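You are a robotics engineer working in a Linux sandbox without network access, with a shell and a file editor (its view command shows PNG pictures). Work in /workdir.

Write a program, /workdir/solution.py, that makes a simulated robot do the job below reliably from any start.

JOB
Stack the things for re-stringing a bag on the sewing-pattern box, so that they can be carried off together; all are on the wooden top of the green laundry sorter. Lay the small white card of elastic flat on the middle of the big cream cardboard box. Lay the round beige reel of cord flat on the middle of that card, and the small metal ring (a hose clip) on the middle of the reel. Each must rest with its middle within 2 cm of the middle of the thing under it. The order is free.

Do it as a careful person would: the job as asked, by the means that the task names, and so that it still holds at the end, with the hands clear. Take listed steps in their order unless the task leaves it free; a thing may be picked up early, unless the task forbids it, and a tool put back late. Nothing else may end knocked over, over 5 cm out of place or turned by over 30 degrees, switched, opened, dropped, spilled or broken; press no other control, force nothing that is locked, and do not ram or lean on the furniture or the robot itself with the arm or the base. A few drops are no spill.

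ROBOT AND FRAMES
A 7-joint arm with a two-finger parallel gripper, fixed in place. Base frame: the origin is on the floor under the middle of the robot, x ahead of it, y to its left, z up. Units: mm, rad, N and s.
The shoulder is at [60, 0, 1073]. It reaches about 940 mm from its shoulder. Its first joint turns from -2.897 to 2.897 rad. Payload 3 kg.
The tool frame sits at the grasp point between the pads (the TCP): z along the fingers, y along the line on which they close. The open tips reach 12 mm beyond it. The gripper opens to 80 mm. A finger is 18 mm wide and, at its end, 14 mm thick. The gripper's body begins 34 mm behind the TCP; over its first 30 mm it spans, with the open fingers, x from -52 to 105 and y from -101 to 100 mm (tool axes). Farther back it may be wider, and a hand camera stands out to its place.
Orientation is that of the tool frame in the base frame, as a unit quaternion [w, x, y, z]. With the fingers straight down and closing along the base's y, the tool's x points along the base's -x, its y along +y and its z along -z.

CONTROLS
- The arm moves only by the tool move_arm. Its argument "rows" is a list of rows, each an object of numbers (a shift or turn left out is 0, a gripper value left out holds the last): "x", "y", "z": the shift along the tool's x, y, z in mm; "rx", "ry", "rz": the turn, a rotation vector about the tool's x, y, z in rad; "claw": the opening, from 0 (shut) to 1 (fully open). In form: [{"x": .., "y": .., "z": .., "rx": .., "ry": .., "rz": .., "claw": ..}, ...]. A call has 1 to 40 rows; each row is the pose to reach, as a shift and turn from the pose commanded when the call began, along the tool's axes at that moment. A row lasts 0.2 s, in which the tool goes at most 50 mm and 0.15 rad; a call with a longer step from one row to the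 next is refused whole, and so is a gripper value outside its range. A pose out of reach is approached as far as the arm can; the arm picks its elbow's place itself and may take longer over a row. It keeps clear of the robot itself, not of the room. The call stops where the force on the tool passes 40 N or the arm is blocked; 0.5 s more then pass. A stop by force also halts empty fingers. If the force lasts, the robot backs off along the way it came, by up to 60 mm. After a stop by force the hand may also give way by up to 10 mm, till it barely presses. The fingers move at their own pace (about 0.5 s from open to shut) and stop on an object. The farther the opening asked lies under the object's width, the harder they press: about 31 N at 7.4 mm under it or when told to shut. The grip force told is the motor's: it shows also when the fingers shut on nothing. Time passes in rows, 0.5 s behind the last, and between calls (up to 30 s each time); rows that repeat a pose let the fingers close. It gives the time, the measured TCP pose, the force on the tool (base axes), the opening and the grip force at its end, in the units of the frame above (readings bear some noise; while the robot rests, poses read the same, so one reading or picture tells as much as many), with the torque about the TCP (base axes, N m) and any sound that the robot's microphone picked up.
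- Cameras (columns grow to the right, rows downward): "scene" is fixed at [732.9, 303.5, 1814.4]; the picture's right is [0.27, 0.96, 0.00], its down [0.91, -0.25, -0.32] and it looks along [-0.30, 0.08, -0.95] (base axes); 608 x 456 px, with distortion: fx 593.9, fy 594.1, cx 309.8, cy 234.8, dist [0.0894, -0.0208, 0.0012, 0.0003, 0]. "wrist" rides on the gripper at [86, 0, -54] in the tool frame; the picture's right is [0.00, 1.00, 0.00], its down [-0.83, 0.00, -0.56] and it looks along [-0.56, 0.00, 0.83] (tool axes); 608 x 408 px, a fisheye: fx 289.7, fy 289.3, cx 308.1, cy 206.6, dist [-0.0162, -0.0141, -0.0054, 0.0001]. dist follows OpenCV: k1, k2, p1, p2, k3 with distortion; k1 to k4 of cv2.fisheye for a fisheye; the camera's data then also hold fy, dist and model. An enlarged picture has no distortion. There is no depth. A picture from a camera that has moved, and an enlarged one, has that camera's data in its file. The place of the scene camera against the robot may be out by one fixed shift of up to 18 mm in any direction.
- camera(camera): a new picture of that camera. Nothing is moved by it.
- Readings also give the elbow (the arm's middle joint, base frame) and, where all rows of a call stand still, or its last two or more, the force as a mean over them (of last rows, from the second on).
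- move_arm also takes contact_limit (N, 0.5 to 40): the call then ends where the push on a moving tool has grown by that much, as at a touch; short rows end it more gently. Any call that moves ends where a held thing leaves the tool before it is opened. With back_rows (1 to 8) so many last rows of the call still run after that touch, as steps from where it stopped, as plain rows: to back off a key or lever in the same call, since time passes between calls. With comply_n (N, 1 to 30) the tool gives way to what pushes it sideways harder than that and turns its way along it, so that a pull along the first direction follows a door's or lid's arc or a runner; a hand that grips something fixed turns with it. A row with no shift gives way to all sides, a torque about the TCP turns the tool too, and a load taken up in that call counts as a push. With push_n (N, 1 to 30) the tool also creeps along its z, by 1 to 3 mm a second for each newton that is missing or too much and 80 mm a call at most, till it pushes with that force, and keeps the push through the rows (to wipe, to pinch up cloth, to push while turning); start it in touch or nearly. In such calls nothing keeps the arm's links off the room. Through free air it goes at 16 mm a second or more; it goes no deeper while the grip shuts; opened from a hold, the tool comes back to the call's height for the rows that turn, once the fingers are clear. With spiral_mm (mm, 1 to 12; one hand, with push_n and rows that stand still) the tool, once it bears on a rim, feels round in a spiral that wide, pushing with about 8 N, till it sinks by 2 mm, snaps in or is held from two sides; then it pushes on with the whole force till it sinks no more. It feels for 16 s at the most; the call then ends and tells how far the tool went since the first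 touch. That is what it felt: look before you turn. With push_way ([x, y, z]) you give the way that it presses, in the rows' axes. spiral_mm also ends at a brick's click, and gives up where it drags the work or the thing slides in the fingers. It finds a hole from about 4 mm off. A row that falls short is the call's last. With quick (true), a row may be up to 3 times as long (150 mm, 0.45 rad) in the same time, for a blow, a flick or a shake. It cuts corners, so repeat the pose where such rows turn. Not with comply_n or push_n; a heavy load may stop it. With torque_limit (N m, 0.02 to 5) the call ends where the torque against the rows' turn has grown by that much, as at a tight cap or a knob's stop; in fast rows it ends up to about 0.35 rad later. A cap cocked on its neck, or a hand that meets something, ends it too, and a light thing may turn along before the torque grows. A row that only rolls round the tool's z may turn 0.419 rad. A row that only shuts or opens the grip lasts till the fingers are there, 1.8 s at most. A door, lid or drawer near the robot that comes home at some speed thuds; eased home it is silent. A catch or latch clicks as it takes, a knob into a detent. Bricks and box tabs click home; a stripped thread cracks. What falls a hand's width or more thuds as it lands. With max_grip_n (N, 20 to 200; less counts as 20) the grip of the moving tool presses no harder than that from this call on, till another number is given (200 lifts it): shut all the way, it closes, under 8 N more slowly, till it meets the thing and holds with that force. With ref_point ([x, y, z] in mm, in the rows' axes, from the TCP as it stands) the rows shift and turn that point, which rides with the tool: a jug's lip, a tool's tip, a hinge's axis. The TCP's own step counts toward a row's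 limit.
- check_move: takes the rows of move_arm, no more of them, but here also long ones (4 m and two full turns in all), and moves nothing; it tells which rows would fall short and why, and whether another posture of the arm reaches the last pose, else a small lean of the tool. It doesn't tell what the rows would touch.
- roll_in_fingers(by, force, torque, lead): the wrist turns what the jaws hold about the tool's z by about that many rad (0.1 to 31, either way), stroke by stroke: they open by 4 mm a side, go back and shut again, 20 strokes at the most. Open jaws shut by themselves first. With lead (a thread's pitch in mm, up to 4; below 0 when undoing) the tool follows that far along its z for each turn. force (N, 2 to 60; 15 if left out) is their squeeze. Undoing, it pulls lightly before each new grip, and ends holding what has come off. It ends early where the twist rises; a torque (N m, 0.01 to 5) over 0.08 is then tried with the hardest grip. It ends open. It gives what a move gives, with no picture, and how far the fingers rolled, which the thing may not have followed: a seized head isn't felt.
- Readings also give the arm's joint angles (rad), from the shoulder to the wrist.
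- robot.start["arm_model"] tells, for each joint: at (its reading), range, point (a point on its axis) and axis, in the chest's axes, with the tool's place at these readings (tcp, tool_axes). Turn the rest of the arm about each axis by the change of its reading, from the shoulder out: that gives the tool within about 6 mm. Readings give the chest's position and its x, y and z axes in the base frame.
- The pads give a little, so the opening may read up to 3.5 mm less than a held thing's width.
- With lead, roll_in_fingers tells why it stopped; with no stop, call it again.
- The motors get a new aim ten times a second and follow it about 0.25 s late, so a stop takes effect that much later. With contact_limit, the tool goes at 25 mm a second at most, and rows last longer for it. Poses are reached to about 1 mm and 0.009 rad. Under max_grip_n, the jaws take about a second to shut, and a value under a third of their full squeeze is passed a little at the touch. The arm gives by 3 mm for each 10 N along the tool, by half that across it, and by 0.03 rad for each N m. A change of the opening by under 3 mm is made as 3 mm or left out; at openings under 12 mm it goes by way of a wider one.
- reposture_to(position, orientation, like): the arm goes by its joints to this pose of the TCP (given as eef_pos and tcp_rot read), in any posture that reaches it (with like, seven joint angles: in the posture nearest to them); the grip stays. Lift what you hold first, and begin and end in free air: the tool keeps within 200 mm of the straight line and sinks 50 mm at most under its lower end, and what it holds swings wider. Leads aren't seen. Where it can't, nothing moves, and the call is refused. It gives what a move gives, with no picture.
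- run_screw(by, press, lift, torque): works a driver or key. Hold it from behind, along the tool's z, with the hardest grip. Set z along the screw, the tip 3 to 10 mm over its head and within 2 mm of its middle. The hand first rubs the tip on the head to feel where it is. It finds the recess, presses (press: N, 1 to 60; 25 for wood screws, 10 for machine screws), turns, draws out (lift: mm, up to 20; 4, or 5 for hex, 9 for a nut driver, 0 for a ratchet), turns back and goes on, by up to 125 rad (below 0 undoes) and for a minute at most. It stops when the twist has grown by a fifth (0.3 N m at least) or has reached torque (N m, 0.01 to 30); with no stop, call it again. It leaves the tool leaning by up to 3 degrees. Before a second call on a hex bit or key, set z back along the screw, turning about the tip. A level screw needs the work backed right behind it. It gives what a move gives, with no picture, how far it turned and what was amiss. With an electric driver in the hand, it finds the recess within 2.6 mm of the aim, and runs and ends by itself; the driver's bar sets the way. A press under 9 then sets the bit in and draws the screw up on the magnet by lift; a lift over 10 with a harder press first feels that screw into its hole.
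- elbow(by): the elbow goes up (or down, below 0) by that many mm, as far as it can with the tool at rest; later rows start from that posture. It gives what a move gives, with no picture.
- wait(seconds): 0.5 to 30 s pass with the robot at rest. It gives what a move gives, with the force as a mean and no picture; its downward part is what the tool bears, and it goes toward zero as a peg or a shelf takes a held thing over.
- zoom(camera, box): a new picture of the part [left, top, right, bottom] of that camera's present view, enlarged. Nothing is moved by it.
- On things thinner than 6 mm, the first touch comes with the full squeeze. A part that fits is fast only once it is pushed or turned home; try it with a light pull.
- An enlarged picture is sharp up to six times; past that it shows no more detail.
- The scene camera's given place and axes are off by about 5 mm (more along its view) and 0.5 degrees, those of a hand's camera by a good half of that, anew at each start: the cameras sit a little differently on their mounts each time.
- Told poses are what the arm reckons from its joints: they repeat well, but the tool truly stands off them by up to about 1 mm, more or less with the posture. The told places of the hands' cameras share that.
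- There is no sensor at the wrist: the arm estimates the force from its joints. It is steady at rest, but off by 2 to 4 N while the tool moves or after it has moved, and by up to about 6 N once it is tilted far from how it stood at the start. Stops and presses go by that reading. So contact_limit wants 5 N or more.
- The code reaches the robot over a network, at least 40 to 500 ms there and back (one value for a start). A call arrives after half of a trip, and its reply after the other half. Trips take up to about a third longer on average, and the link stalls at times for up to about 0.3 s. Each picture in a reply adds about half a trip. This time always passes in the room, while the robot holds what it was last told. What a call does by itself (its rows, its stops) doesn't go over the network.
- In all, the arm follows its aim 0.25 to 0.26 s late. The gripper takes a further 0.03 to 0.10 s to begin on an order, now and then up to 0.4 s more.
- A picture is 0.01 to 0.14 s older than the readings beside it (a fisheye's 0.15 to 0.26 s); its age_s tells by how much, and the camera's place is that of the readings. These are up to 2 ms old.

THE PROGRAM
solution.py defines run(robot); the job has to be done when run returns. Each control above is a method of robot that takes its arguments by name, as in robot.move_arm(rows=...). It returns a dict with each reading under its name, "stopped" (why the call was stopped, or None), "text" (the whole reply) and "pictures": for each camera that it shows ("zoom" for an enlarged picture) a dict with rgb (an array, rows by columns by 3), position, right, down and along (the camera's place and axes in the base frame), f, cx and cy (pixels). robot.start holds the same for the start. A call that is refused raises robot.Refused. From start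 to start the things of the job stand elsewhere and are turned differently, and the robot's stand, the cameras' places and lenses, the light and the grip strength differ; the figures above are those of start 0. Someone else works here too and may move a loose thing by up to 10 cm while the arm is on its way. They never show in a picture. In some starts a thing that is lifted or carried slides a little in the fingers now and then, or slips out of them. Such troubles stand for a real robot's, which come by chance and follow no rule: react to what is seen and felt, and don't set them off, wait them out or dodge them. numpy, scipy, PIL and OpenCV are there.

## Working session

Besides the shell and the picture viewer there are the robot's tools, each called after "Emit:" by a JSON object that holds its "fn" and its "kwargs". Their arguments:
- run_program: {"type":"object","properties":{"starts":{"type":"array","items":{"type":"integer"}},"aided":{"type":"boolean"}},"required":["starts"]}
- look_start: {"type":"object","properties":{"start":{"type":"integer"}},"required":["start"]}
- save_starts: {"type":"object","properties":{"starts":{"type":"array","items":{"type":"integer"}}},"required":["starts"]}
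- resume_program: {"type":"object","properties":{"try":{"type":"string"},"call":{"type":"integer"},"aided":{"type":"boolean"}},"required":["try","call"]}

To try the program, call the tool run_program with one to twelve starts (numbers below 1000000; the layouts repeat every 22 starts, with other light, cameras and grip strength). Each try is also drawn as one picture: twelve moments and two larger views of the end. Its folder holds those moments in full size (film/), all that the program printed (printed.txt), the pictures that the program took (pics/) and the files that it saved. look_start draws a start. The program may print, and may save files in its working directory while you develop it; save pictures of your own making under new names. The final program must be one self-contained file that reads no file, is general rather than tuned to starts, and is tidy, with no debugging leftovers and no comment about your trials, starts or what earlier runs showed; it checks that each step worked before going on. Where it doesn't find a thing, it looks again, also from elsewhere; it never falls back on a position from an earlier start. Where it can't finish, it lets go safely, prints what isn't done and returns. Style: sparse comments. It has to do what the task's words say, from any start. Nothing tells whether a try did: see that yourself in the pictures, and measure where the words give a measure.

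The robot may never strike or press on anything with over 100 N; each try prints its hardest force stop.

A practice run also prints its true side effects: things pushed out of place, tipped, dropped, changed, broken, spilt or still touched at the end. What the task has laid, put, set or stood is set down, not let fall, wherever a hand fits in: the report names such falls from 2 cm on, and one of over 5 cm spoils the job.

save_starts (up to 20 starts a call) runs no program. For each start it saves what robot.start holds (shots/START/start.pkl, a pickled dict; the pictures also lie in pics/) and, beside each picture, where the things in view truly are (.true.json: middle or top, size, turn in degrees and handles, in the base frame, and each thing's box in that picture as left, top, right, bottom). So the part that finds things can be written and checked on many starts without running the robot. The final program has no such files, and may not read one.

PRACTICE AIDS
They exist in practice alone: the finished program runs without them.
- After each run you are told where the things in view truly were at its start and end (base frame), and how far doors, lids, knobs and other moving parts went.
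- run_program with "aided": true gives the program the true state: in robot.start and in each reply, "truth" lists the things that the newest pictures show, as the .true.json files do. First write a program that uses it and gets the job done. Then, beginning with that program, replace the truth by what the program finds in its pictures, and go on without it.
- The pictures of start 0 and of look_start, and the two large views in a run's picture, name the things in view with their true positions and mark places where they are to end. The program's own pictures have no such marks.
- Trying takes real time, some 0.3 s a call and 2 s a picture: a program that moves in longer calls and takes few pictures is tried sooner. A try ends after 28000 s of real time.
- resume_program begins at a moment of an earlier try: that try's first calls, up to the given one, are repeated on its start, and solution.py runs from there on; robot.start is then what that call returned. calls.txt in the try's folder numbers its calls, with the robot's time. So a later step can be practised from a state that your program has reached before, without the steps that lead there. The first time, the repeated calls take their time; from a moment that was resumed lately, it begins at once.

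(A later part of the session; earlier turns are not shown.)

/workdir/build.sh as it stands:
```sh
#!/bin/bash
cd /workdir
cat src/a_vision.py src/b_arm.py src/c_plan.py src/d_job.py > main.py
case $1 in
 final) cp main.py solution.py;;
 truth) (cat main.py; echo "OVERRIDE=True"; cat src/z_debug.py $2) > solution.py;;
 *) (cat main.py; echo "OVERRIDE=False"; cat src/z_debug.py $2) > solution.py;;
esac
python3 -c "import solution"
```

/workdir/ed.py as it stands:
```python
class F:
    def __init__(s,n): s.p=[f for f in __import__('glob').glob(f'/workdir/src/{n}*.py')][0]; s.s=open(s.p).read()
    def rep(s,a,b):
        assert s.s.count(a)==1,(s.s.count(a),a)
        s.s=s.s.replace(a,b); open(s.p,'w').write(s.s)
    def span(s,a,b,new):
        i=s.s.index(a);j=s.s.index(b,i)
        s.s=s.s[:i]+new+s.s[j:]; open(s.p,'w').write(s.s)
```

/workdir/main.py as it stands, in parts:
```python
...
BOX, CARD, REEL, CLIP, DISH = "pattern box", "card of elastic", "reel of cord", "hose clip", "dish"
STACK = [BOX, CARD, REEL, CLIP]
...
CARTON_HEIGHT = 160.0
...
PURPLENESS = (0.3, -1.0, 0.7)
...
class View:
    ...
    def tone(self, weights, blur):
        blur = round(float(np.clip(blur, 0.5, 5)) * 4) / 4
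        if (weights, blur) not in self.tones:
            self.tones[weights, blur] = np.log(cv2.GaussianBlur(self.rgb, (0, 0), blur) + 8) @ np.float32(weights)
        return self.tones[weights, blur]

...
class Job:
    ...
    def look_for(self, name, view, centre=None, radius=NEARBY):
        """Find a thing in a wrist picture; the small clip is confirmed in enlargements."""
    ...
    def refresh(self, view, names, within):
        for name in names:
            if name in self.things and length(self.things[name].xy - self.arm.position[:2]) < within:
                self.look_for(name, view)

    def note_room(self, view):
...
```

View /workdir/pics/a.png

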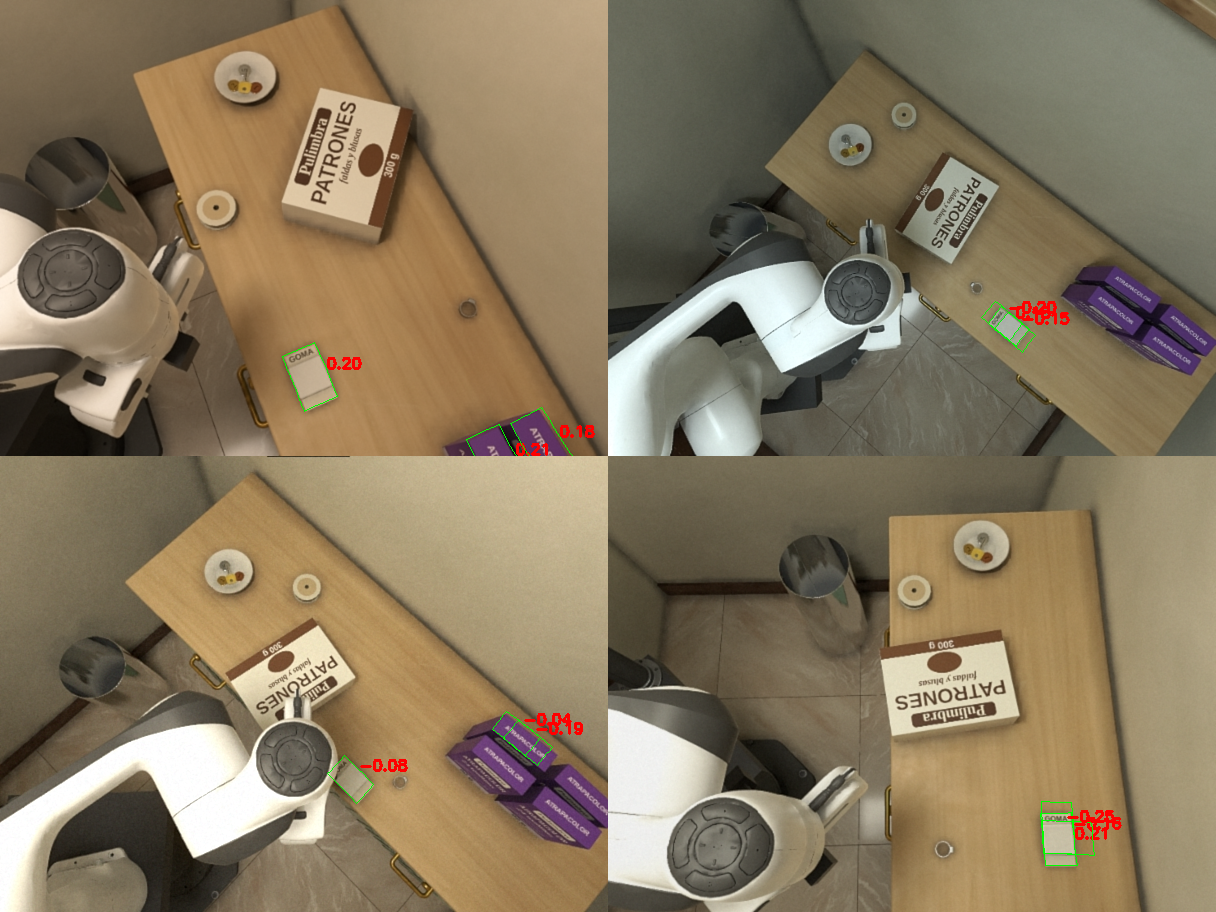

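```bash
cd /workdir && python3 - <<'E'
from ed import F
f=F('a_')
f.rep('''    def shows(self, pixels):''','''    def purple(self):
        mask = (self.tone(PURPLENESS, 1.2) > 0.25) & self.open
        for operation, size in ((cv2.MORPH_OPEN, 3), (cv2.MORPH_CLOSE, 15), (cv2.MORPH_DILATE, 3)):
            mask = cv2.morphologyEx(mask, operation, np.ones((size, size), np.uint8))
        return mask

    def without_purple(self):
        view = copy.copy(self)
        view.open = self.open & (1 - self.purple())
        return view

    def shows(self, pixels):''')
f.span("        purple = (view.tone(PURPLENESS","        for height in (CARTON_HEIGHT","        purple = view.purple()\n")
f=F('c_')
f.rep('''        clutter = [t.block for t''','''        view = view.without_purple()
        clutter = [t.block for t''')
f=F('d_')
f.rep('''        self.refresh(view, [BOX, DISH] + STACK[self.laid + 1:-1], 300)
        self.note_room(view)
''','''        self.refresh(view, [BOX, DISH] + STACK[self.laid + 1:-1], 300)
        self.note_room(view)
        if DISH not in self.things:
            self.look_for(DISH, self.overviews[-1], xy, 200)
''')
E
cat > src/x_blind.py <<'E'

_run3=run
def run(robot):
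    robot.start['pictures']['scene']['rgb']=robot.start['pictures']['scene']['rgb']*0+100
    _ls=Job.look_in_scene; seen=set()
    def ls(s,name,view):
        if name not in seen: seen.add(name); return None
        return _ls(s,name,view)
    Job.look_in_scene=ls
    _run3(robot)
E
./build.sh dev src/x_blind.py; python3 t12.py | awk '{print $1,$2,$4,$8,$10,$12,$14,$16}' | paste - - 
```

```text
66 L0 0.22/11 c1 0.43/13 0.20/9 0.38/12 [0]	67 L1 0.22/13 c1 NONE1 0.21/16 0.37/12 [0]
68 L2 0.20/3 c1 0.43/5 0.19/2 0.37/3 [0]	69 L3 0.22/4 c1 0.43/-1 0.20/2 0.38/5 [0]
70 L4 0.22/13 c1 0.43/-1 0.20/7 0.38/16 [0]	71 L5 0.22/7 c1 0.43/-1 0.20/14 0.37/10 [0]
72 L6 0.21/21 c1 0.43/27 0.19/18 0.36/24 [0]	73 L7 0.22/22 c1 0.44/19 0.20/22 0.39/20 [0]
74 L8 0.22/8 c1 NONE0 0.21/6 0.39/11 [0]	75 L9 0.21/11 c1 0.43/-1 0.19/7 0.37/12 [0]
76 L10 0.21/18 c1 0.43/-1 0.20/15 0.37/18 [0]	77 L11 0.22/17 c1 0.23/-1 0.21/18 0.37/17 [0]
88 L0 0.22/6 c0 0.43/4 0.20/8 0.39/4 [0]	89 L1 0.21/1 c1 0.43/-1 0.19/359 0.35/2 [0]
90 L2 0.22/9 c1 0.43/-1 0.19/12 0.38/12 [0]	91 L3 0.22/14 c1 NONE1 0.20/15 0.37/14 [0]
92 L4 0.21/8 c1 0.43/-1 0.19/13 0.37/7 [0]	93 L5 0.21/20 c1 0.43/26 0.20/13 0.39/18 [0]
94 L6 0.22/7 c1 NONE1 0.20/7 0.39/6 [0]	95 L7 0.22/5 c1 0.44/-1 0.20/5 0.40/5 [0]
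96 L8 0.22/6 c1 NONE0 0.20/7 0.39/6 [0]	97 L9 0.16/9 c1 0.43/9 0.19/8 0.36/9 [0]
98 L10 0.21/24 c0 0.43/-1 0.21/25 0.37/27 [0]	99 L11 0.22/14 c1 0.43/-1 0.18/17 0.37/14 [0]
110 L0 0.22/16 c1 0.43/-1 0.21/14 0.39/21 [0]	111 L1 0.21/9 c1 0.43/-1 0.19/9 0.38/11 [0]
112 L2 0.22/9 c1 0.43/-1 0.20/8 0.36/7 [0]	113 L3 0.21/8 c1 0.43/-1 0.18/6 0.36/10 [0]
114 L4 0.22/13 c1 0.43/17 0.21/16 0.37/14 [0]	115 L5 0.20/3 c1 0.44/4 0.21/9 0.39/3 [0]
116 L6 0.22/9 c0 0.43/-1 0.21/11 0.37/12 [0]	117 L7 0.20/8 c0 0.43/15 0.20/12 0.39/11 [0]
118 L8 0.22/7 c1 0.43/6 0.20/10 0.37/5 [0]	119 L9 0.21/14 c2 0.43/-1 0.18/18 0.35/14 [0]
120 L10 0.22/15 c1 0.43/-1 0.19/17 0.39/16 [0]	121 L11 0.21/7 c1 0.43/-1 0.18/5 0.36/5 [0]
132 L0 0.08/1 c1 0.43/-1 NONE1 0.37/3 [0]	133 L1 0.20/17 c1 0.42/25 0.20/12 0.36/24 [0]
134 L2 0.22/3 c1 0.43/-1 0.18/6 0.37/6 [0]	135 L3 0.22/17 c1 0.43/-1 0.19/21 0.36/19 [0]
```

Emit:
{"fn": "run_program", "kwargs": {"starts": [132,67,94], "aided": true}}

```text
start 132: the program ran to its end; ended at 157 s after 86 calls; force stops 0; side effects: none; picture: runs/024_start132/film.png
truly, at the start (base frame, mm): elastic card middle [583.0, 233.0, 873.0], turned 45.0 degrees; pattern box middle [457.0, 445.0, 903.0], turned -146.0 degrees; cord reel middle [493.0, 665.0, 878.0], turned 22.0 degrees; large hose clip middle [683.0, 228.0, 872.0], turned 28.0 degrees; colour catcher box middle [836.0, 257.0, 948.0], turned -45.0 degrees; sorter middle drawer middle [583.0, 371.0, 751.0], slid to 0.0 (shut 0.0, open 257.0); colour catcher box middle [877.0, 296.0, 948.0], turned -43.0 degrees
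truly, at the end (base frame, mm): elastic card middle [456.0, 446.0, 943.0], turned 45.0 degrees; pattern box middle [457.0, 446.0, 903.0], turned -146.0 degrees; cord reel middle [457.0, 446.0, 958.0], turned 22.0 degrees; large hose clip middle [457.0, 445.0, 972.0], turned 29.0 degrees; coin middle [337.0, 697.0, 877.0], turned 155.0 degrees; coin middle [299.0, 687.0, 877.0], turned 75.0 degrees; door key middle [315.0, 703.0, 880.0], turned 105.0 degrees; sorter middle drawer middle [583.0, 371.0, 751.0], slid to 0.0 (shut 0.0, open 257.0); trinket dish middle [315.0, 703.0, 880.0], turned 75.0 degrees; coin middle [304.0, 723.0, 879.0], turned 114.0 degrees; sorter left drawer middle [319.0, 636.0, 751.0], slid to 0.0 (shut 0.0, open 257.0); colour catcher box middle [836.0, 257.0, 948.0], turned -45.0 degrees
truly, parts that move: sorter middle drawer slides from 0 (shut) to 257 (open) mm: 0 at the start, 0 to 0 on the way, 0 at the end; sorter left drawer slides from 0 (shut) to 257 (open) mm: 0 at the start, 0 to 0 on the way, 0 at the end; sorter right drawer slides from 0 (shut) to 257 (open) mm: 0 at the start, 0 to 0 on the way, 0 at the end
Done: the card, the reel and the hose clip are stacked on the box.

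start 67: the program ran to its end; ended at 146 s after 85 calls; force stops 0; side effects: none; picture: runs/024_start67/film.png
truly, at the start (base frame, mm): elastic card middle [681.0, 45.0, 873.0], turned 45.0 degrees; pattern box middle [559.0, 346.0, 903.0], turned -128.0 degrees; cord reel middle [481.0, 604.0, 878.0], turned -98.0 degrees; large hose clip middle [616.0, 145.0, 872.0], turned 134.0 degrees; coin middle [320.0, 523.0, 877.0], turned 75.0 degrees; door key middle [337.0, 540.0, 880.0], turned 105.0 degrees; trinket dish middle [337.0, 540.0, 880.0], turned 75.0 degrees; coin middle [359.0, 534.0, 877.0], turned 155.0 degrees; coin middle [326.0, 559.0, 879.0], turned 114.0 degrees; sorter left drawer middle [354.0, 459.0, 751.0], slid to 0.0 (shut 0.0, open 257.0)
truly, at the end (base frame, mm): elastic card middle [558.0, 346.0, 943.0], turned 45.0 degrees; pattern box middle [559.0, 346.0, 903.0], turned -128.0 degrees; cord reel middle [559.0, 346.0, 958.0], turned -98.0 degrees; large hose clip middle [561.0, 344.0, 972.0], turned 141.0 degrees; coin middle [359.0, 534.0, 877.0], turned 155.0 degrees; door key middle [337.0, 540.0, 880.0], turned 105.0 degrees; trinket dish middle [337.0, 540.0, 880.0], turned 75.0 degrees; coin middle [320.0, 523.0, 877.0], turned 75.0 degrees; sorter middle drawer middle [619.0, 194.0, 751.0], slid to 0.0 (shut 0.0, open 257.0); coin middle [326.0, 559.0, 879.0], turned 114.0 degrees; sorter left drawer middle [354.0, 459.0, 751.0], slid to 0.0 (shut 0.0, open 257.0); colour catcher box middle [871.0, 80.0, 948.0], turned -45.0 degrees; colour catcher box middle [912.0, 119.0, 948.0], turned -43.0 degrees
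truly, parts that move: sorter left drawer slides from 0 (shut) to 257 (open) mm: 0 at the start, 0 to 0 on the way, 0 at the end; sorter middle drawer slides from 0 (shut) to 257 (open) mm: 0 at the start, 0 to 0 on the way, 0 at the end; sorter right drawer slides from 0 (shut) to 257 (open) mm: 0 at the start, 0 to 0 on the way, 0 at the end
Done: the card, the reel and the hose clip are stacked on the box.

start 94: the program ran to its end; ended at 165 s after 92 calls; force stops 0; side effects: none; picture: runs/024_start94/film.png
truly, at the start (base frame, mm): elastic card middle [722.0, 356.0, 873.0], turned 45.0 degrees; pattern box middle [492.0, 482.0, 903.0], turned 140.0 degrees; cord reel middle [331.0, 426.0, 878.0], turned 130.0 degrees; large hose clip middle [617.0, 194.0, 872.0], turned 39.0 degrees; coin middle [282.0, 609.0, 877.0], turned 155.0 degrees; coin middle [244.0, 598.0, 877.0], turned 75.0 degrees; door key middle [261.0, 615.0, 880.0], turned 105.0 degrees; trinket dish middle [261.0, 614.0, 880.0], turned 75.0 degrees; coin middle [249.0, 634.0, 879.0], turned 114.0 degrees; sorter left drawer middle [284.0, 600.0, 751.0], slid to 0.0 (shut 0.0, open 257.0); sorter middle drawer middle [548.0, 336.0, 751.0], slid to 0.0 (shut 0.0, open 257.0)
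truly, at the end (base frame, mm): elastic card middle [494.0, 484.0, 943.0], turned 55.0 degrees; pattern box middle [492.0, 482.0, 903.0], turned 140.0 degrees; cord reel middle [496.0, 484.0, 958.0], turned 123.0 degrees; large hose clip middle [496.0, 485.0, 972.0], turned 38.0 degrees; coin middle [282.0, 609.0, 877.0], turned 155.0 degrees; door key middle [261.0, 615.0, 880.0], turned 105.0 degrees; trinket dish middle [261.0, 614.0, 880.0], turned 75.0 degrees; coin middle [244.0, 598.0, 877.0], turned 75.0 degrees; coin middle [249.0, 634.0, 879.0], turned 114.0 degrees; sorter middle drawer middle [548.0, 336.0, 751.0], slid to 0.0 (shut 0.0, open 257.0); sorter left drawer middle [284.0, 600.0, 751.0], slid to 0.0 (shut 0.0, open 257.0); colour catcher box middle [800.0, 221.0, 948.0], turned -45.0 degrees; colour catcher box middle [842.0, 260.0, 948.0], turned -43.0 degrees
truly, parts that move: sorter left drawer slides from 0 (shut) to 257 (open) mm: 0 at the start, 0 to 0 on the way, 0 at the end; sorter middle drawer slides from 0 (shut) to 257 (open) mm: 0 at the start, 0 to 0 on the way, 0 at the end; sorter right drawer slides from 0 (shut) to 257 (open) mm: 0 at the start, 0 to 0 on the way, 0 at the end
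Done: the card, the reel and the hose clip are stacked on the box.
```

```bash
cd /workdir && cat build.sh && ./build.sh final && wc solution.py && cat src/a_vision.py
```

```text
#!/bin/bash
cd /workdir
cat src/a_vision.py src/b_arm.py src/c_plan.py src/d_job.py > main.py
case $1 in
 final) cp main.py solution.py;;
 truth) (cat main.py; echo "OVERRIDE=True"; cat src/z_debug.py $2) > solution.py;;
 *) (cat main.py; echo "OVERRIDE=False"; cat src/z_debug.py $2) > solution.py;;
esac
python3 -c "import solution"
 1455  7539 67457 solution.py
"""Stack the card of elastic, the reel of cord and the hose clip on the sewing-pattern box.

The scene camera gives rough places and the wrist camera exact ones. A hand pose is
[x, y, z, heading, lean]: the wrist camera looks along the heading, and a positive lean
swings the fingertips that way. Lengths are in mm, angles in rad.
"""
import copy
import itertools
from dataclasses import dataclass, replace

import cv2
import numpy as np
from scipy import ndimage
from scipy.optimize import least_squares
from scipy.spatial.transform import Rotation

BOX, CARD, REEL, CLIP, DISH = "pattern box", "card of elastic", "reel of cord", "hose clip", "dish"
STACK = [BOX, CARD, REEL, CLIP]

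SORTER_HEIGHT = 868.0
SORTER_DEPTH = 411.0
WALL_GAP = 3.0
CARTON_HEIGHT = 160.0
CARTON_BAND = 26.0  # the purple cartons have a pale band at their foot


class Trouble(Exception):
    """A step did not work."""


class Lost(Trouble):
    """A thing cannot be found or got at, so that trying again is of no use."""


def unit(angle):
    return np.stack([np.cos(angle), np.sin(angle)], -1)


def turned(xy, angle):
    c, s = np.cos(angle), np.sin(angle)
    return np.stack([c * xy[..., 0] - s * xy[..., 1], s * xy[..., 0] + c * xy[..., 1]], -1)


def at_height(xy, z):
    return np.concatenate([xy, np.broadcast_to(z, xy.shape[:-1])[..., None]], -1)


def square_grid(centre, half, step):
    ticks = np.arange(-round(half / step), round(half / step) + 1) * step
    return np.stack(np.meshgrid(ticks, ticks), -1) + centre


def combinations(*axes):
    return np.array(list(itertools.product(*axes)), float)


def length(v):
    return np.linalg.norm(v, axis=-1)


# ---------------------------------------------------------------- the things

def line(a, b, z, count):
    """Edge points (x, y, z, nx, ny) from a to b; the normal points to the brighter, left side."""
    a, b = np.array(a, float), np.array(b, float)
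    points = a + (b - a) * ((np.arange(count) + 0.5) / count)[:, None]
    return np.hstack([at_height(points, z), np.tile(turned(b - a, np.pi / 2) / length(b - a), (count, 1))])


def rectangle(left, right, low, high, z, spacing, inside):
    corners = np.array([(left, low), (right, low), (right, high), (left, high)], float)[::inside]
    return np.vstack([line(a, b, z, max(1, round(length(b - a) / spacing)))
                      for a, b in zip(corners, np.roll(corners, -1, 0))])


def ellipse(centre, radii, z, count, inside):
    rays = unit(np.arange(count) * 2 * np.pi / count)
    normals = -inside * rays / radii
    return np.hstack([at_height(centre + rays * radii, z), normals / length(normals)[:, None]])


def circle(radius, z, count, inside):
    return ellipse((0, 0), (radius, radius), z, count, inside)


# Tones, as weights of the logarithms of red, green and blue.
BLUE, RED = (0.0, 0.0, 1.0), (1.0, 0.0, 0.0)
WHITENESS = (-1.0, -1.5, 2.5)
PALENESS = (-0.7, 0.0, 1.7)
CREAMINESS = (-1.0, 2.0, 0.0)
WOODINESS = (1.0, 0.0, -1.0)
PURPLENESS = (0.3, -1.0, 0.7)
BRIGHT, DARK = 1, -1


@dataclass(frozen=True)
class Mark:
    """Edges that show in one tone; unsigned ones may be brighter on either side."""
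    edges: np.ndarray
    tone: tuple = BLUE
    signed: bool = True


@dataclass(frozen=True)
class Shape:
    half: tuple
    height: float
    round: bool
    marks: list = ()
    step: float = 1.0  # of the grid on which it is searched for
    yaws: tuple = (0.0,)
    enough: float = 0.55


CARD_PLATE = 5.6  # height of the card itself, where it sticks out of the elastic
CARD_END = np.vstack([line((25, 26), (25, 42), CARD_PLATE, 5), line((25, 42.5), (-25, 42.5), CARD_PLATE, 16),
                      line((-25, 42), (-25, 26), CARD_PLATE, 5)])
CARD_SIDE = line((26.3, -22), (26.3, 22), CARD_PLATE, 10)
HALF_TURN = (-1, -1, 1, -1, -1)
SHAPES = {
    BOX: Shape((110, 80), 70, False, [
        Mark(np.vstack([rectangle(-110, 110, -57.6, 80, 70, 10, BRIGHT),
                        rectangle(-72.6, 72.6, 48, 72, 70, 10, DARK),
                        ellipse((0, -35.2), (30.8, 19.2), 70, 32, DARK)]))],
        5.0, np.radians(range(0, 360, 4)), enough=0.76),
    CARD: Shape((26.5, 42.5), 10, False, [
        Mark(np.vstack([CARD_END, CARD_END * HALF_TURN, CARD_SIDE, CARD_SIDE * HALF_TURN]), PALENESS)],
        2.0, np.radians(range(0, 180, 5)), enough=0.76),
    REEL: Shape((32, 32), 20, True, [
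        Mark(np.vstack([circle(22.2, 20, 48, DARK), circle(4.8, 20, 16, DARK)]), PALENESS),
        Mark(circle(31.7, 20, 36, BRIGHT), PALENESS, signed=False)], 1.5),
    CLIP: Shape((13.2, 13.2), 9, True, [
        Mark(np.vstack([circle(13.1, 9, 48, BRIGHT), circle(11.7, 9, 48, DARK)]), PALENESS)], 0.6),
    DISH: Shape((55, 55), 24, True, [Mark(circle(54.5, 24, 60, BRIGHT))], 3.0),
}
# From afar the clip is a blurred grey ring, darker than what it lies on.
CLIP_SPOT = replace(SHAPES[CLIP], step=2.0, marks=[
    Mark(np.vstack([circle(15, 7, 32, DARK), circle(9.8, 7, 32, BRIGHT)]), WOODINESS),
    Mark(circle(14.5, 5, 32, DARK), RED)])
CARD_ON_LID = replace(SHAPES[CARD], enough=0.55, marks=[
    Mark(rectangle(-26, 26, -24.5, 24.5, 7.5, 5, BRIGHT), WHITENESS),
    Mark(np.vstack([CARD_END, CARD_END * HALF_TURN]), signed=False)])
REEL_UNDERSIDE = replace(SHAPES[REEL], enough=0.6, marks=[
    Mark(circle(4.8, 20, 24, DARK)), Mark(circle(31.7, 20, 48, BRIGHT), signed=False)])
ON_EDGE = {CARD: Shape((26.5, 22), 72, False), REEL: Shape((32, 10), 64, False), CLIP: Shape((13.2, 4.5), 26, False)}


@dataclass
class Block:
    """An upright prism with a rounded rectangle for its plan."""
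    xy: np.ndarray
    yaw: float
    half: tuple
    top: float
    rounding: float = 0.0

    def beside(self, xy):
        d = np.abs(turned(xy - self.xy, -self.yaw)) - self.half + self.rounding
        return length(np.maximum(d, 0)) + np.minimum(d.max(-1), 0) - self.rounding

    def distance(self, points):
        side, over = self.beside(points[..., :2]), points[..., 2] - self.top
        return np.where((side > 0) & (over > 0), np.hypot(side, over), np.maximum(side, over))

    def hull(self, margin=0.0, foot=SORTER_HEIGHT):
        rim = unit(np.arange(24) * np.pi / 12)
        if not self.rounding:
            rim /= np.abs(rim).max(1, keepdims=True)
        rim = self.xy + turned(rim * np.add(self.half, margin), self.yaw)
        return np.vstack([at_height(rim, foot), at_height(rim, self.top)])


@dataclass
class Thing:
    name: str
    xy: np.ndarray
    foot: float
    yaw: float = 0.0
    score: float = 0.0  # by how much it matched better than needed
    on_edge: bool = False

    @property
    def shape(self):
        return (ON_EDGE if self.on_edge else SHAPES)[self.name]

    @property
    def top(self):
        return self.foot + self.shape.height

    @property
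    def block(self):
        return Block(self.xy, self.yaw, self.shape.half, self.top, self.shape.half[0] * self.shape.round)

    def hull(self, margin=0.0):
        return self.block.hull(margin, self.foot)


@dataclass
class Worktop:
    """The sorter's top as a strip; the heading points across it, to the wall."""
    heading: float
    front: float

    def depth(self, xy):
        return xy @ unit(self.heading) - self.front

    def along(self, xy):
        return xy @ unit(self.heading + np.pi / 2)

    def point(self, depth, along):
        return turned(np.stack([self.front + depth, along], -1), self.heading)

    def holds(self, xy, margin=0.0):
        return np.abs(self.depth(xy) - SORTER_DEPTH / 2) < SORTER_DEPTH / 2 - margin


# ---------------------------------------------------------------- seeing

class View:
    """A picture with its camera, and a mask of the pixels that can be trusted."""

    def __init__(self, picture):
        self.lens = picture
        self.position = np.array(picture["position"], float)
        self.axes = np.array([picture[k] for k in ("right", "down", "along")], float)
        self.rgb = np.asarray(picture["rgb"], np.float32)
        self.tones = {}
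        self.open = np.ones(self.rgb.shape[:2], np.uint8)
        if picture.get("model") == "fisheye":
            v, u = np.indices(self.open.shape)
            self.open[np.hypot(u - picture["cx"], v - picture["cy"]) > 0.49 * self.open.shape[1]] = 0

    def pixels(self, points):
        x, y, z = np.moveaxis((points - self.position) @ self.axes.T, -1, 0)
        lens, k = self.lens, self.lens.get("dist")
        if lens.get("model") == "fisheye":
            r = np.hypot(x, y) + 1e-9
            t = np.minimum(np.arctan2(r, z), 1.5)
            s = t * (1 + k[0] * t ** 2 + k[1] * t ** 4 + k[2] * t ** 6 + k[3] * t ** 8) / r
            a, b = x * s, y * s
        else:
            z = np.maximum(z, 1e-3)
            a, b = np.clip(x / z, -5, 5), np.clip(y / z, -5, 5)
            if k is not None:
                r = np.minimum(a * a + b * b, 2.0)
                s = 1 + k[0] * r + k[1] * r ** 2 + k[4] * r ** 3
                a, b = (a * s + 2 * k[2] * a * b + k[3] * (r + 2 * a * a),
                        b * s + 2 * k[3] * a * b + k[2] * (r + 2 * b * b))
        return np.stack([lens["cx"] + lens["f"] * a, lens["cy"] + lens.get("fy", lens["f"]) * b],
                        -1).astype(np.float32)

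    def remounted(self, shift, turn=(0, 0, 0)):
        view = copy.copy(self)
        view.position, view.axes = self.position + shift, Rotation.from_rotvec(turn).apply(self.axes)
        return view

    def pixel_size(self, point):
        return length(point - self.position) / self.lens["f"]

    def without(self, bodies):
        """The same view with these convex bodies, each a set of points, masked out."""
        view = copy.copy(self)
        view.open = self.open.copy()
        for points in bodies:
            if ((points - self.position) @ self.axes[2]).max() > 0:
                cv2.fillConvexPoly(view.open, cv2.convexHull(np.round(self.pixels(points)).astype(np.int32)), 0)
        return view

    def purple(self):
        mask = (self.tone(PURPLENESS, 1.2) > 0.25) & self.open
        for operation, size in ((cv2.MORPH_OPEN, 3), (cv2.MORPH_CLOSE, 15), (cv2.MORPH_DILATE, 3)):
            mask = cv2.morphologyEx(mask, operation, np.ones((size, size), np.uint8))
        return mask

    def without_purple(self):
        view = copy.copy(self)
        view.open = self.open & (1 - self.purple())
        return view

    def shows(self, pixels):
        return cv2.remap(self.open, pixels, None, cv2.INTER_NEAREST)

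    def tone(self, weights, blur):
        blur = round(float(np.clip(blur, 0.5, 5)) * 4) / 4
        if (weights, blur) not in self.tones:
            self.tones[weights, blur] = np.log(cv2.GaussianBlur(self.rgb, (0, 0), blur) + 8) @ np.float32(weights)
        return self.tones[weights, blur]

    def slopes(self, weights, grid, z):
        """The tone's gradient over a level grid, softly normalised, and where it is known."""
        points = at_height(grid, z)
        step = length(grid[0, 1] - grid[0, 0])
        pixels = self.pixels(points)
        tone = self.tone(weights, 0.4 * step / self.pixel_size(points.mean((0, 1))))
        flat = cv2.GaussianBlur(sample(tone, pixels), (0, 0), 0.7)
        known = cv2.erode(self.shows(pixels), np.ones((3, 3), np.uint8)).astype(np.float32)
        slope = np.stack(np.gradient(flat)[::-1], -1)
        return slope * (known / np.hypot(length(slope), 0.04))[..., None], known


def sample(image, pixels):
    return cv2.remap(image, pixels, None, cv2.INTER_LINEAR, borderMode=cv2.BORDER_REPLICATE)


def pattern_search(score, start, steps, rounds):
    """Maximise a vectorised score by trying all neighbours and halving the steps."""
    moves = combinations(*[(0, -s, s) if s else (0,) for s in steps])
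    best = np.array(start, float)
    for _ in range(rounds):
        scores = score(best + moves)
        best = best + moves[scores.argmax()]
        if scores.argmax() == 0:
            moves = moves / 2
    return best, float(scores.max())


LEAST_SHOWN = 0.4
TILT_DOUBT = 0.08


def doubled(vectors):
    """Vectors with their angles doubled, so that opposite ones become equal."""
    x, y = vectors[..., 0], vectors[..., 1]
    return np.stack([x * x - y * y, 2 * x * y], -1)


def candidates(view, shape, foot, centre, radius, allowed, count):
    """The level poses on a grid where the shape's edges fit best."""
    edges = np.vstack([mark.edges for mark in shape.marks])
    pad = int(length(edges[:, :2]).max() / shape.step) + 2
    grid = square_grid(centre, radius + pad * shape.step, shape.step)
    fields = []
    for mark in shape.marks:
        slope, known = view.slopes(mark.tone, grid, foot + mark.edges[0, 2])
        fields.append(slope if mark.signed else doubled(slope))
    grid = grid[pad:-pad, pad:-pad]

    def correlate(field, points, values):
        kernel = np.zeros((2 * pad + 1, 2 * pad + 1) + field.shape[2:], np.float32)
        u, v = np.round(points / shape.step).astype(int).T + pad
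        np.add.at(kernel, (v, u), values / len(edges))
        return cv2.matchTemplate(field, kernel, cv2.TM_CCORR)

    best, best_yaw = np.zeros(grid.shape[:2], np.float32), np.zeros(grid.shape[:2])
    for yaw in shape.yaws:
        fit = 0
        for mark, field in zip(shape.marks, fields):
            normals = turned(mark.edges[:, 3:], yaw)
            fit += correlate(field, turned(mark.edges, yaw), normals if mark.signed else doubled(normals))
        fit /= np.sqrt(np.maximum(correlate(known, turned(edges, yaw), 1.0), LEAST_SHOWN))
        best_yaw[fit > best] = yaw
        best = np.maximum(best, fit)
    peaks = (best == ndimage.maximum_filter(best, 7)) & (best > 0.15)
    peaks[peaks] = allowed(grid[peaks])
    return [(*grid[peaks][i], foot, best_yaw[peaks][i], 0, 0) for i in np.argsort(-best[peaks])[:count]]


def edge_fit(view, shape, poses, gap, blur):
    """For each pose (x, y, foot, yaw, two tilts): how well the edges in sight show, from -1 to 1."""
    axes = Rotation.from_euler("ZYX", poses[:, 3:]).as_matrix().transpose(0, 2, 1)
    origins = at_height(poses[:, :2], poses[:, 2] + length(axes[:, :2, 2] * shape.half))[:, None]
    fits, shown = [], []
    for mark in shape.marks:
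        ahead, left, behind, right = [
            view.pixels(origins + (mark.edges[:, :3] + at_height(gap * turned(mark.edges[:, 3:], way), 0.0)) @ axes)
            for way in np.arange(4) * np.pi / 2]
        tone = view.tone(mark.tone, blur)
        across = sample(tone, ahead) - sample(tone, behind)
        along = sample(tone, left) - sample(tone, right)
        rise = across if mark.signed else np.abs(across) - np.abs(along)
        shown.append(view.shows(ahead) & view.shows(behind))
        fits.append(shown[-1] * rise / np.sqrt(across ** 2 + 4 * along ** 2 + 0.1 ** 2))
    return np.hstack(fits).mean(1) / np.maximum(np.hstack(shown).mean(1), LEAST_SHOWN)


def refined(view, name, pose, shape, tilted):
    pixel = view.pixel_size(np.add(pose[:3], (0, 0, shape.height)))
    for gap in [2 * shape.step] * tilted + [shape.step, min(shape.step, max(1.5 * pixel, 1.3))]:
        steps = np.r_[1, 1, 0, np.array([not shape.round, 2 * tilted, 2 * tilted]) / max(shape.half)] * gap / 2
        pose, score = pattern_search(lambda p: edge_fit(view, shape, p, gap, 0.5 * gap / pixel), pose, steps, 8)
    return Thing(name, pose[:2], pose[2], pose[3], score - shape.enough - TILT_DOUBT * tilted)


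def matches(view, name, foot, centre, radius, allowed=lambda xy: True, shape=None, tilted=False):
    """Places where the thing may lie at this height, the likeliest first."""
    shape = shape or SHAPES[name]
    found = [refined(view, name, pose, shape, tilted)
             for pose in candidates(view, shape, foot, centre, radius, allowed, 3 if tilted else 5)]
    return sorted(found, key=lambda thing: -thing.score)


LID_GRID = square_grid(np.zeros(2), 108, 1.0)[30:-30]


def lid_darkness(view, box):
    """How much darker than its surroundings each spot of the lid is, and where that shows."""
    pixels = view.pixels(at_height(box.xy + turned(LID_GRID, box.yaw), box.top))
    tone = sample(view.tone(CREAMINESS, 0.75), pixels)
    return ndimage.maximum_filter(tone, 45) - tone, view.shows(pixels) > 0


def lid_print(view, box):
    darkness, shown = lid_darkness(view, box)
    return ndimage.binary_erosion(shown & (darkness > 0.85))


def card_on_lid(view, box, printed):
    """The white card hardly stands out on the lid, so it is also found by the print that it hides."""
    darkness, shown = lid_darkness(view, box)
    keep = printed & shown & (LID_GRID % 2 == 0).all(-1)
    hidden = np.clip((0.75 - darkness[keep]) / 0.15, -1, 1)
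    if (hidden > 0).sum() < 12:
        return []
    spots = box.xy + turned(LID_GRID[keep], box.yaw)
    spots += (view.position[:2] - spots) * CARD_PLATE / (view.position[2] - box.top)
    middle = np.median(spots[hidden > 0], 0)
    near = length(spots - middle) < 90
    spots, hidden = spots[near], hidden[near] / max(np.maximum(hidden[near], 0).sum(), 50)

    def covers(poses):
        inside = np.abs(turned(spots - poses[:, None, :2], -poses[:, 3:4])) < CARD_ON_LID.half
        return inside.all(-1) @ hidden

    poses = combinations(*(middle[:, None] + np.arange(-42, 43, 3)), [box.top], CARD_ON_LID.yaws, [0], [0])
    poses = poses[np.argsort(-np.concatenate([covers(part) for part in np.array_split(poses, 40)]))[:400]]
    blur = 1.0 / view.pixel_size(at_height(middle, box.top))

    def fit(poses):
        return (covers(poses) + edge_fit(view, CARD_ON_LID, poses, 1.8, blur)) / 2

    pose, score = max((pattern_search(fit, pose, (1.5, 1.5, 0, 0.04, 0, 0), 10)
                       for pose in poses[np.argsort(-fit(poses))[:6]]), key=lambda result: result[1])
    return [Thing(CARD, pose[:2], box.top, pose[3], score - CARD_ON_LID.enough)]


def housing_yaw(view, clip):
    """The direction in which the clip's screw housing sticks out."""
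    yaws = np.radians(np.arange(0, 360, 4))[:, None]
    patch = turned(combinations(np.linspace(13.8, 16, 4), np.linspace(-4, 4, 7)), yaws)
    paleness = sample(view.tone(PALENESS, 1.0), view.pixels(at_height(clip.xy + patch, clip.top)))
    return float(yaws[paleness.mean(1).argmax(), 0])


def find_on_edge(view, name, worktop, centre):
    """A thing that stands on its edge, as a lump of sharp outlines of its width on the bare wood."""
    width, height = 2 * ON_EDGE[name].half[0], ON_EDGE[name].height / 2
    grid = square_grid(centre, 170, 1.0)
    pixels = view.pixels(at_height(grid, SORTER_HEIGHT + height))
    behind = grid + (grid - view.position[:2]) * height / (view.position[2] - SORTER_HEIGHT - height)
    bare = ndimage.minimum_filter((view.shows(pixels) > 0) & worktop.holds(behind, 6), 11)
    tone = cv2.GaussianBlur(sample(view.tone(BLUE, 0.5), pixels), (0, 0), 1.0)
    sharp = bare & (np.hypot(*np.gradient(tone - cv2.GaussianBlur(tone, (0, 0), 4.0))) > 0.028)
    groups, count = ndimage.label(ndimage.maximum_filter(sharp, 13))
    found = []
    for group in range(1, count + 1):
        cells = grid[sharp & (groups == group)].astype(np.float32)
        middle, size, degrees = cv2.minAreaRect(cells)
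        misfit = np.abs(np.array(size) / (width + 4) - 1)
        if len(cells) > 3 * width and misfit.min() < 0.35 and max(size) < 2 * width:
            found.append(Thing(name, np.array(middle), SORTER_HEIGHT,
                               np.radians(degrees + 90 * misfit.argmin()), on_edge=True))
    return min(found, key=lambda thing: length(thing.xy - centre), default=None)


def find_worktop(views, centre, headings, fronts):
    """The strip, of the sorter's depth, whose edges best part the wood from its surroundings."""
    grid = square_grid(centre, 600, 3.0)
    slope = np.array([view.slopes(WOODINESS, grid, SORTER_HEIGHT)[0] for view in views])
    strong = length(slope) > 0.3
    grid, slope = np.broadcast_to(grid - centre, slope.shape)[strong], slope[strong]
    bins = np.arange(-900, 901)
    best = (0.0, None)
    for heading in headings:
        across = slope @ unit(heading)
        votes = np.histogram(grid @ unit(heading), bins - 0.5, weights=across ** 3)[0]
        votes = ndimage.gaussian_filter1d(votes, 2.0)
        fit = np.interp(fronts, bins[:-1], votes) - np.interp(fronts + SORTER_DEPTH, bins[:-1], votes)
        if fit.max() > best[0]:
            best = (fit.max(), Worktop(heading, centre @ unit(heading) + fronts[fit.argmax()]))
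    return best[1]


def find_cartons(views, worktop, centre):
    """Blocks for the tall purple cartons: places whose foot and top look purple in every view."""
    grid = square_grid(centre, 750, 3.0)
    possible, seen = worktop.holds(grid), False
    for view in views:
        purple = view.purple()
        for height in (CARTON_HEIGHT - 2, CARTON_BAND):
            pixels = view.pixels(at_height(grid, SORTER_HEIGHT + height))
            hit = cv2.remap(purple, pixels, None, cv2.INTER_NEAREST) > 0
            possible &= hit | (view.shows(pixels) == 0)
        seen = seen | hit
    taken = ndimage.binary_opening(possible & seen, np.ones((3, 3)))
    groups, count = ndimage.label(ndimage.binary_dilation(taken, iterations=8))
    blocks = []
    for group in range(1, count + 1):
        cells = grid[taken & (groups == group)].astype(np.float32)
        if len(cells) > 60:
            middle, size, degrees = cv2.minAreaRect(cells)
            blocks.append(Block(np.array(middle), np.radians(degrees), np.array(size) / 2 + 2,
                                SORTER_HEIGHT + CARTON_HEIGHT))
    return blocks


# The outline of a black finger pad as the wrist camera sees it: tool x, y from the pad's face, z.
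PAD_OUTLINE = np.array([(8.8, 2.0, 9.7), (8.8, 9.0, 9.7), (8.8, 9.0, -5.5), (-8.8, 9.0, -5.5), (-8.8, 2.0, -5.5)])


def mounting_error(view, tcp, tool, opening, box):
    """The wrist camera's shift and turn on its mount (tool axes), from the finger pads and the box's lid."""
    share = np.linspace(0.15, 0.85, 8)[:, None]
    pads, pad_ways = [], []
    for side in (-1, 1):
        corners = ((PAD_OUTLINE + (0, opening / 2, 0)) * (1, side, 1))[::side]
        for a, b in zip(corners, corners[1:]):
            pads.append(a + share * (b - a))
            pad_ways.append(np.tile((b - a) / length(b - a), (len(share), 1)))
    pads, pad_ways = tool.apply(np.vstack(pads)) + tcp, tool.apply(np.vstack(pad_ways))
    edges = box.shape.marks[0].edges
    ways = np.vstack([pad_ways, at_height(turned(edges[:, 3:5], box.yaw - np.pi / 2), 0.0)])
    spread = np.array([3, 3, 3, 0.006, 0.006, 0.006, 10, 10, 0.05])

    def project(x, ahead=0.0):
        lid = at_height(box.xy + x[6:8] + turned(edges[:, :2], box.yaw + x[8]), box.top)
        return view.remounted(*tool.apply(x[:6].reshape(2, 3))).pixels(np.vstack([pads, lid]) + ahead * ways)

    x, tone = np.zeros(9), view.tone((0, 0.5, 0.5), 0.7)
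    for reach in (14, 6, 3):
        normals = turned(project(x, 1.0) - project(x), -np.pi / 2)
        normals /= length(normals)[:, None]
        scans = (project(x)[:, None] + normals[:, None] * np.linspace(-reach, reach, 41)[:, None]).astype(np.float32)
        rise = ndimage.gaussian_filter1d(sample(tone, scans), 14 / reach, axis=1, order=1) * 20 / reach
        found = scans[np.arange(len(scans)), rise.argmax(1)]
        clear = (rise.max(1) > 0.05) & ((np.arange(len(scans)) < len(pads)) | view.shows(scans).all(1))

        def misfit(y):
            return np.r_[((project(y * spread) - found) * normals).sum(1)[clear], 0.5 * y]

        fit = least_squares(misfit, x / spread, loss="cauchy", f_scale=reach / 4,
                            jac=lambda y: np.array([misfit(y + d) - misfit(y) for d in 0.02 * np.eye(9)]).T / 0.02)
        x = fit.x * spread
    plausible = np.abs(fit.x).max() < 5 and np.median(np.abs(fit.fun)) < 0.8
    return x[:6].reshape(2, 3) if plausible else None
```

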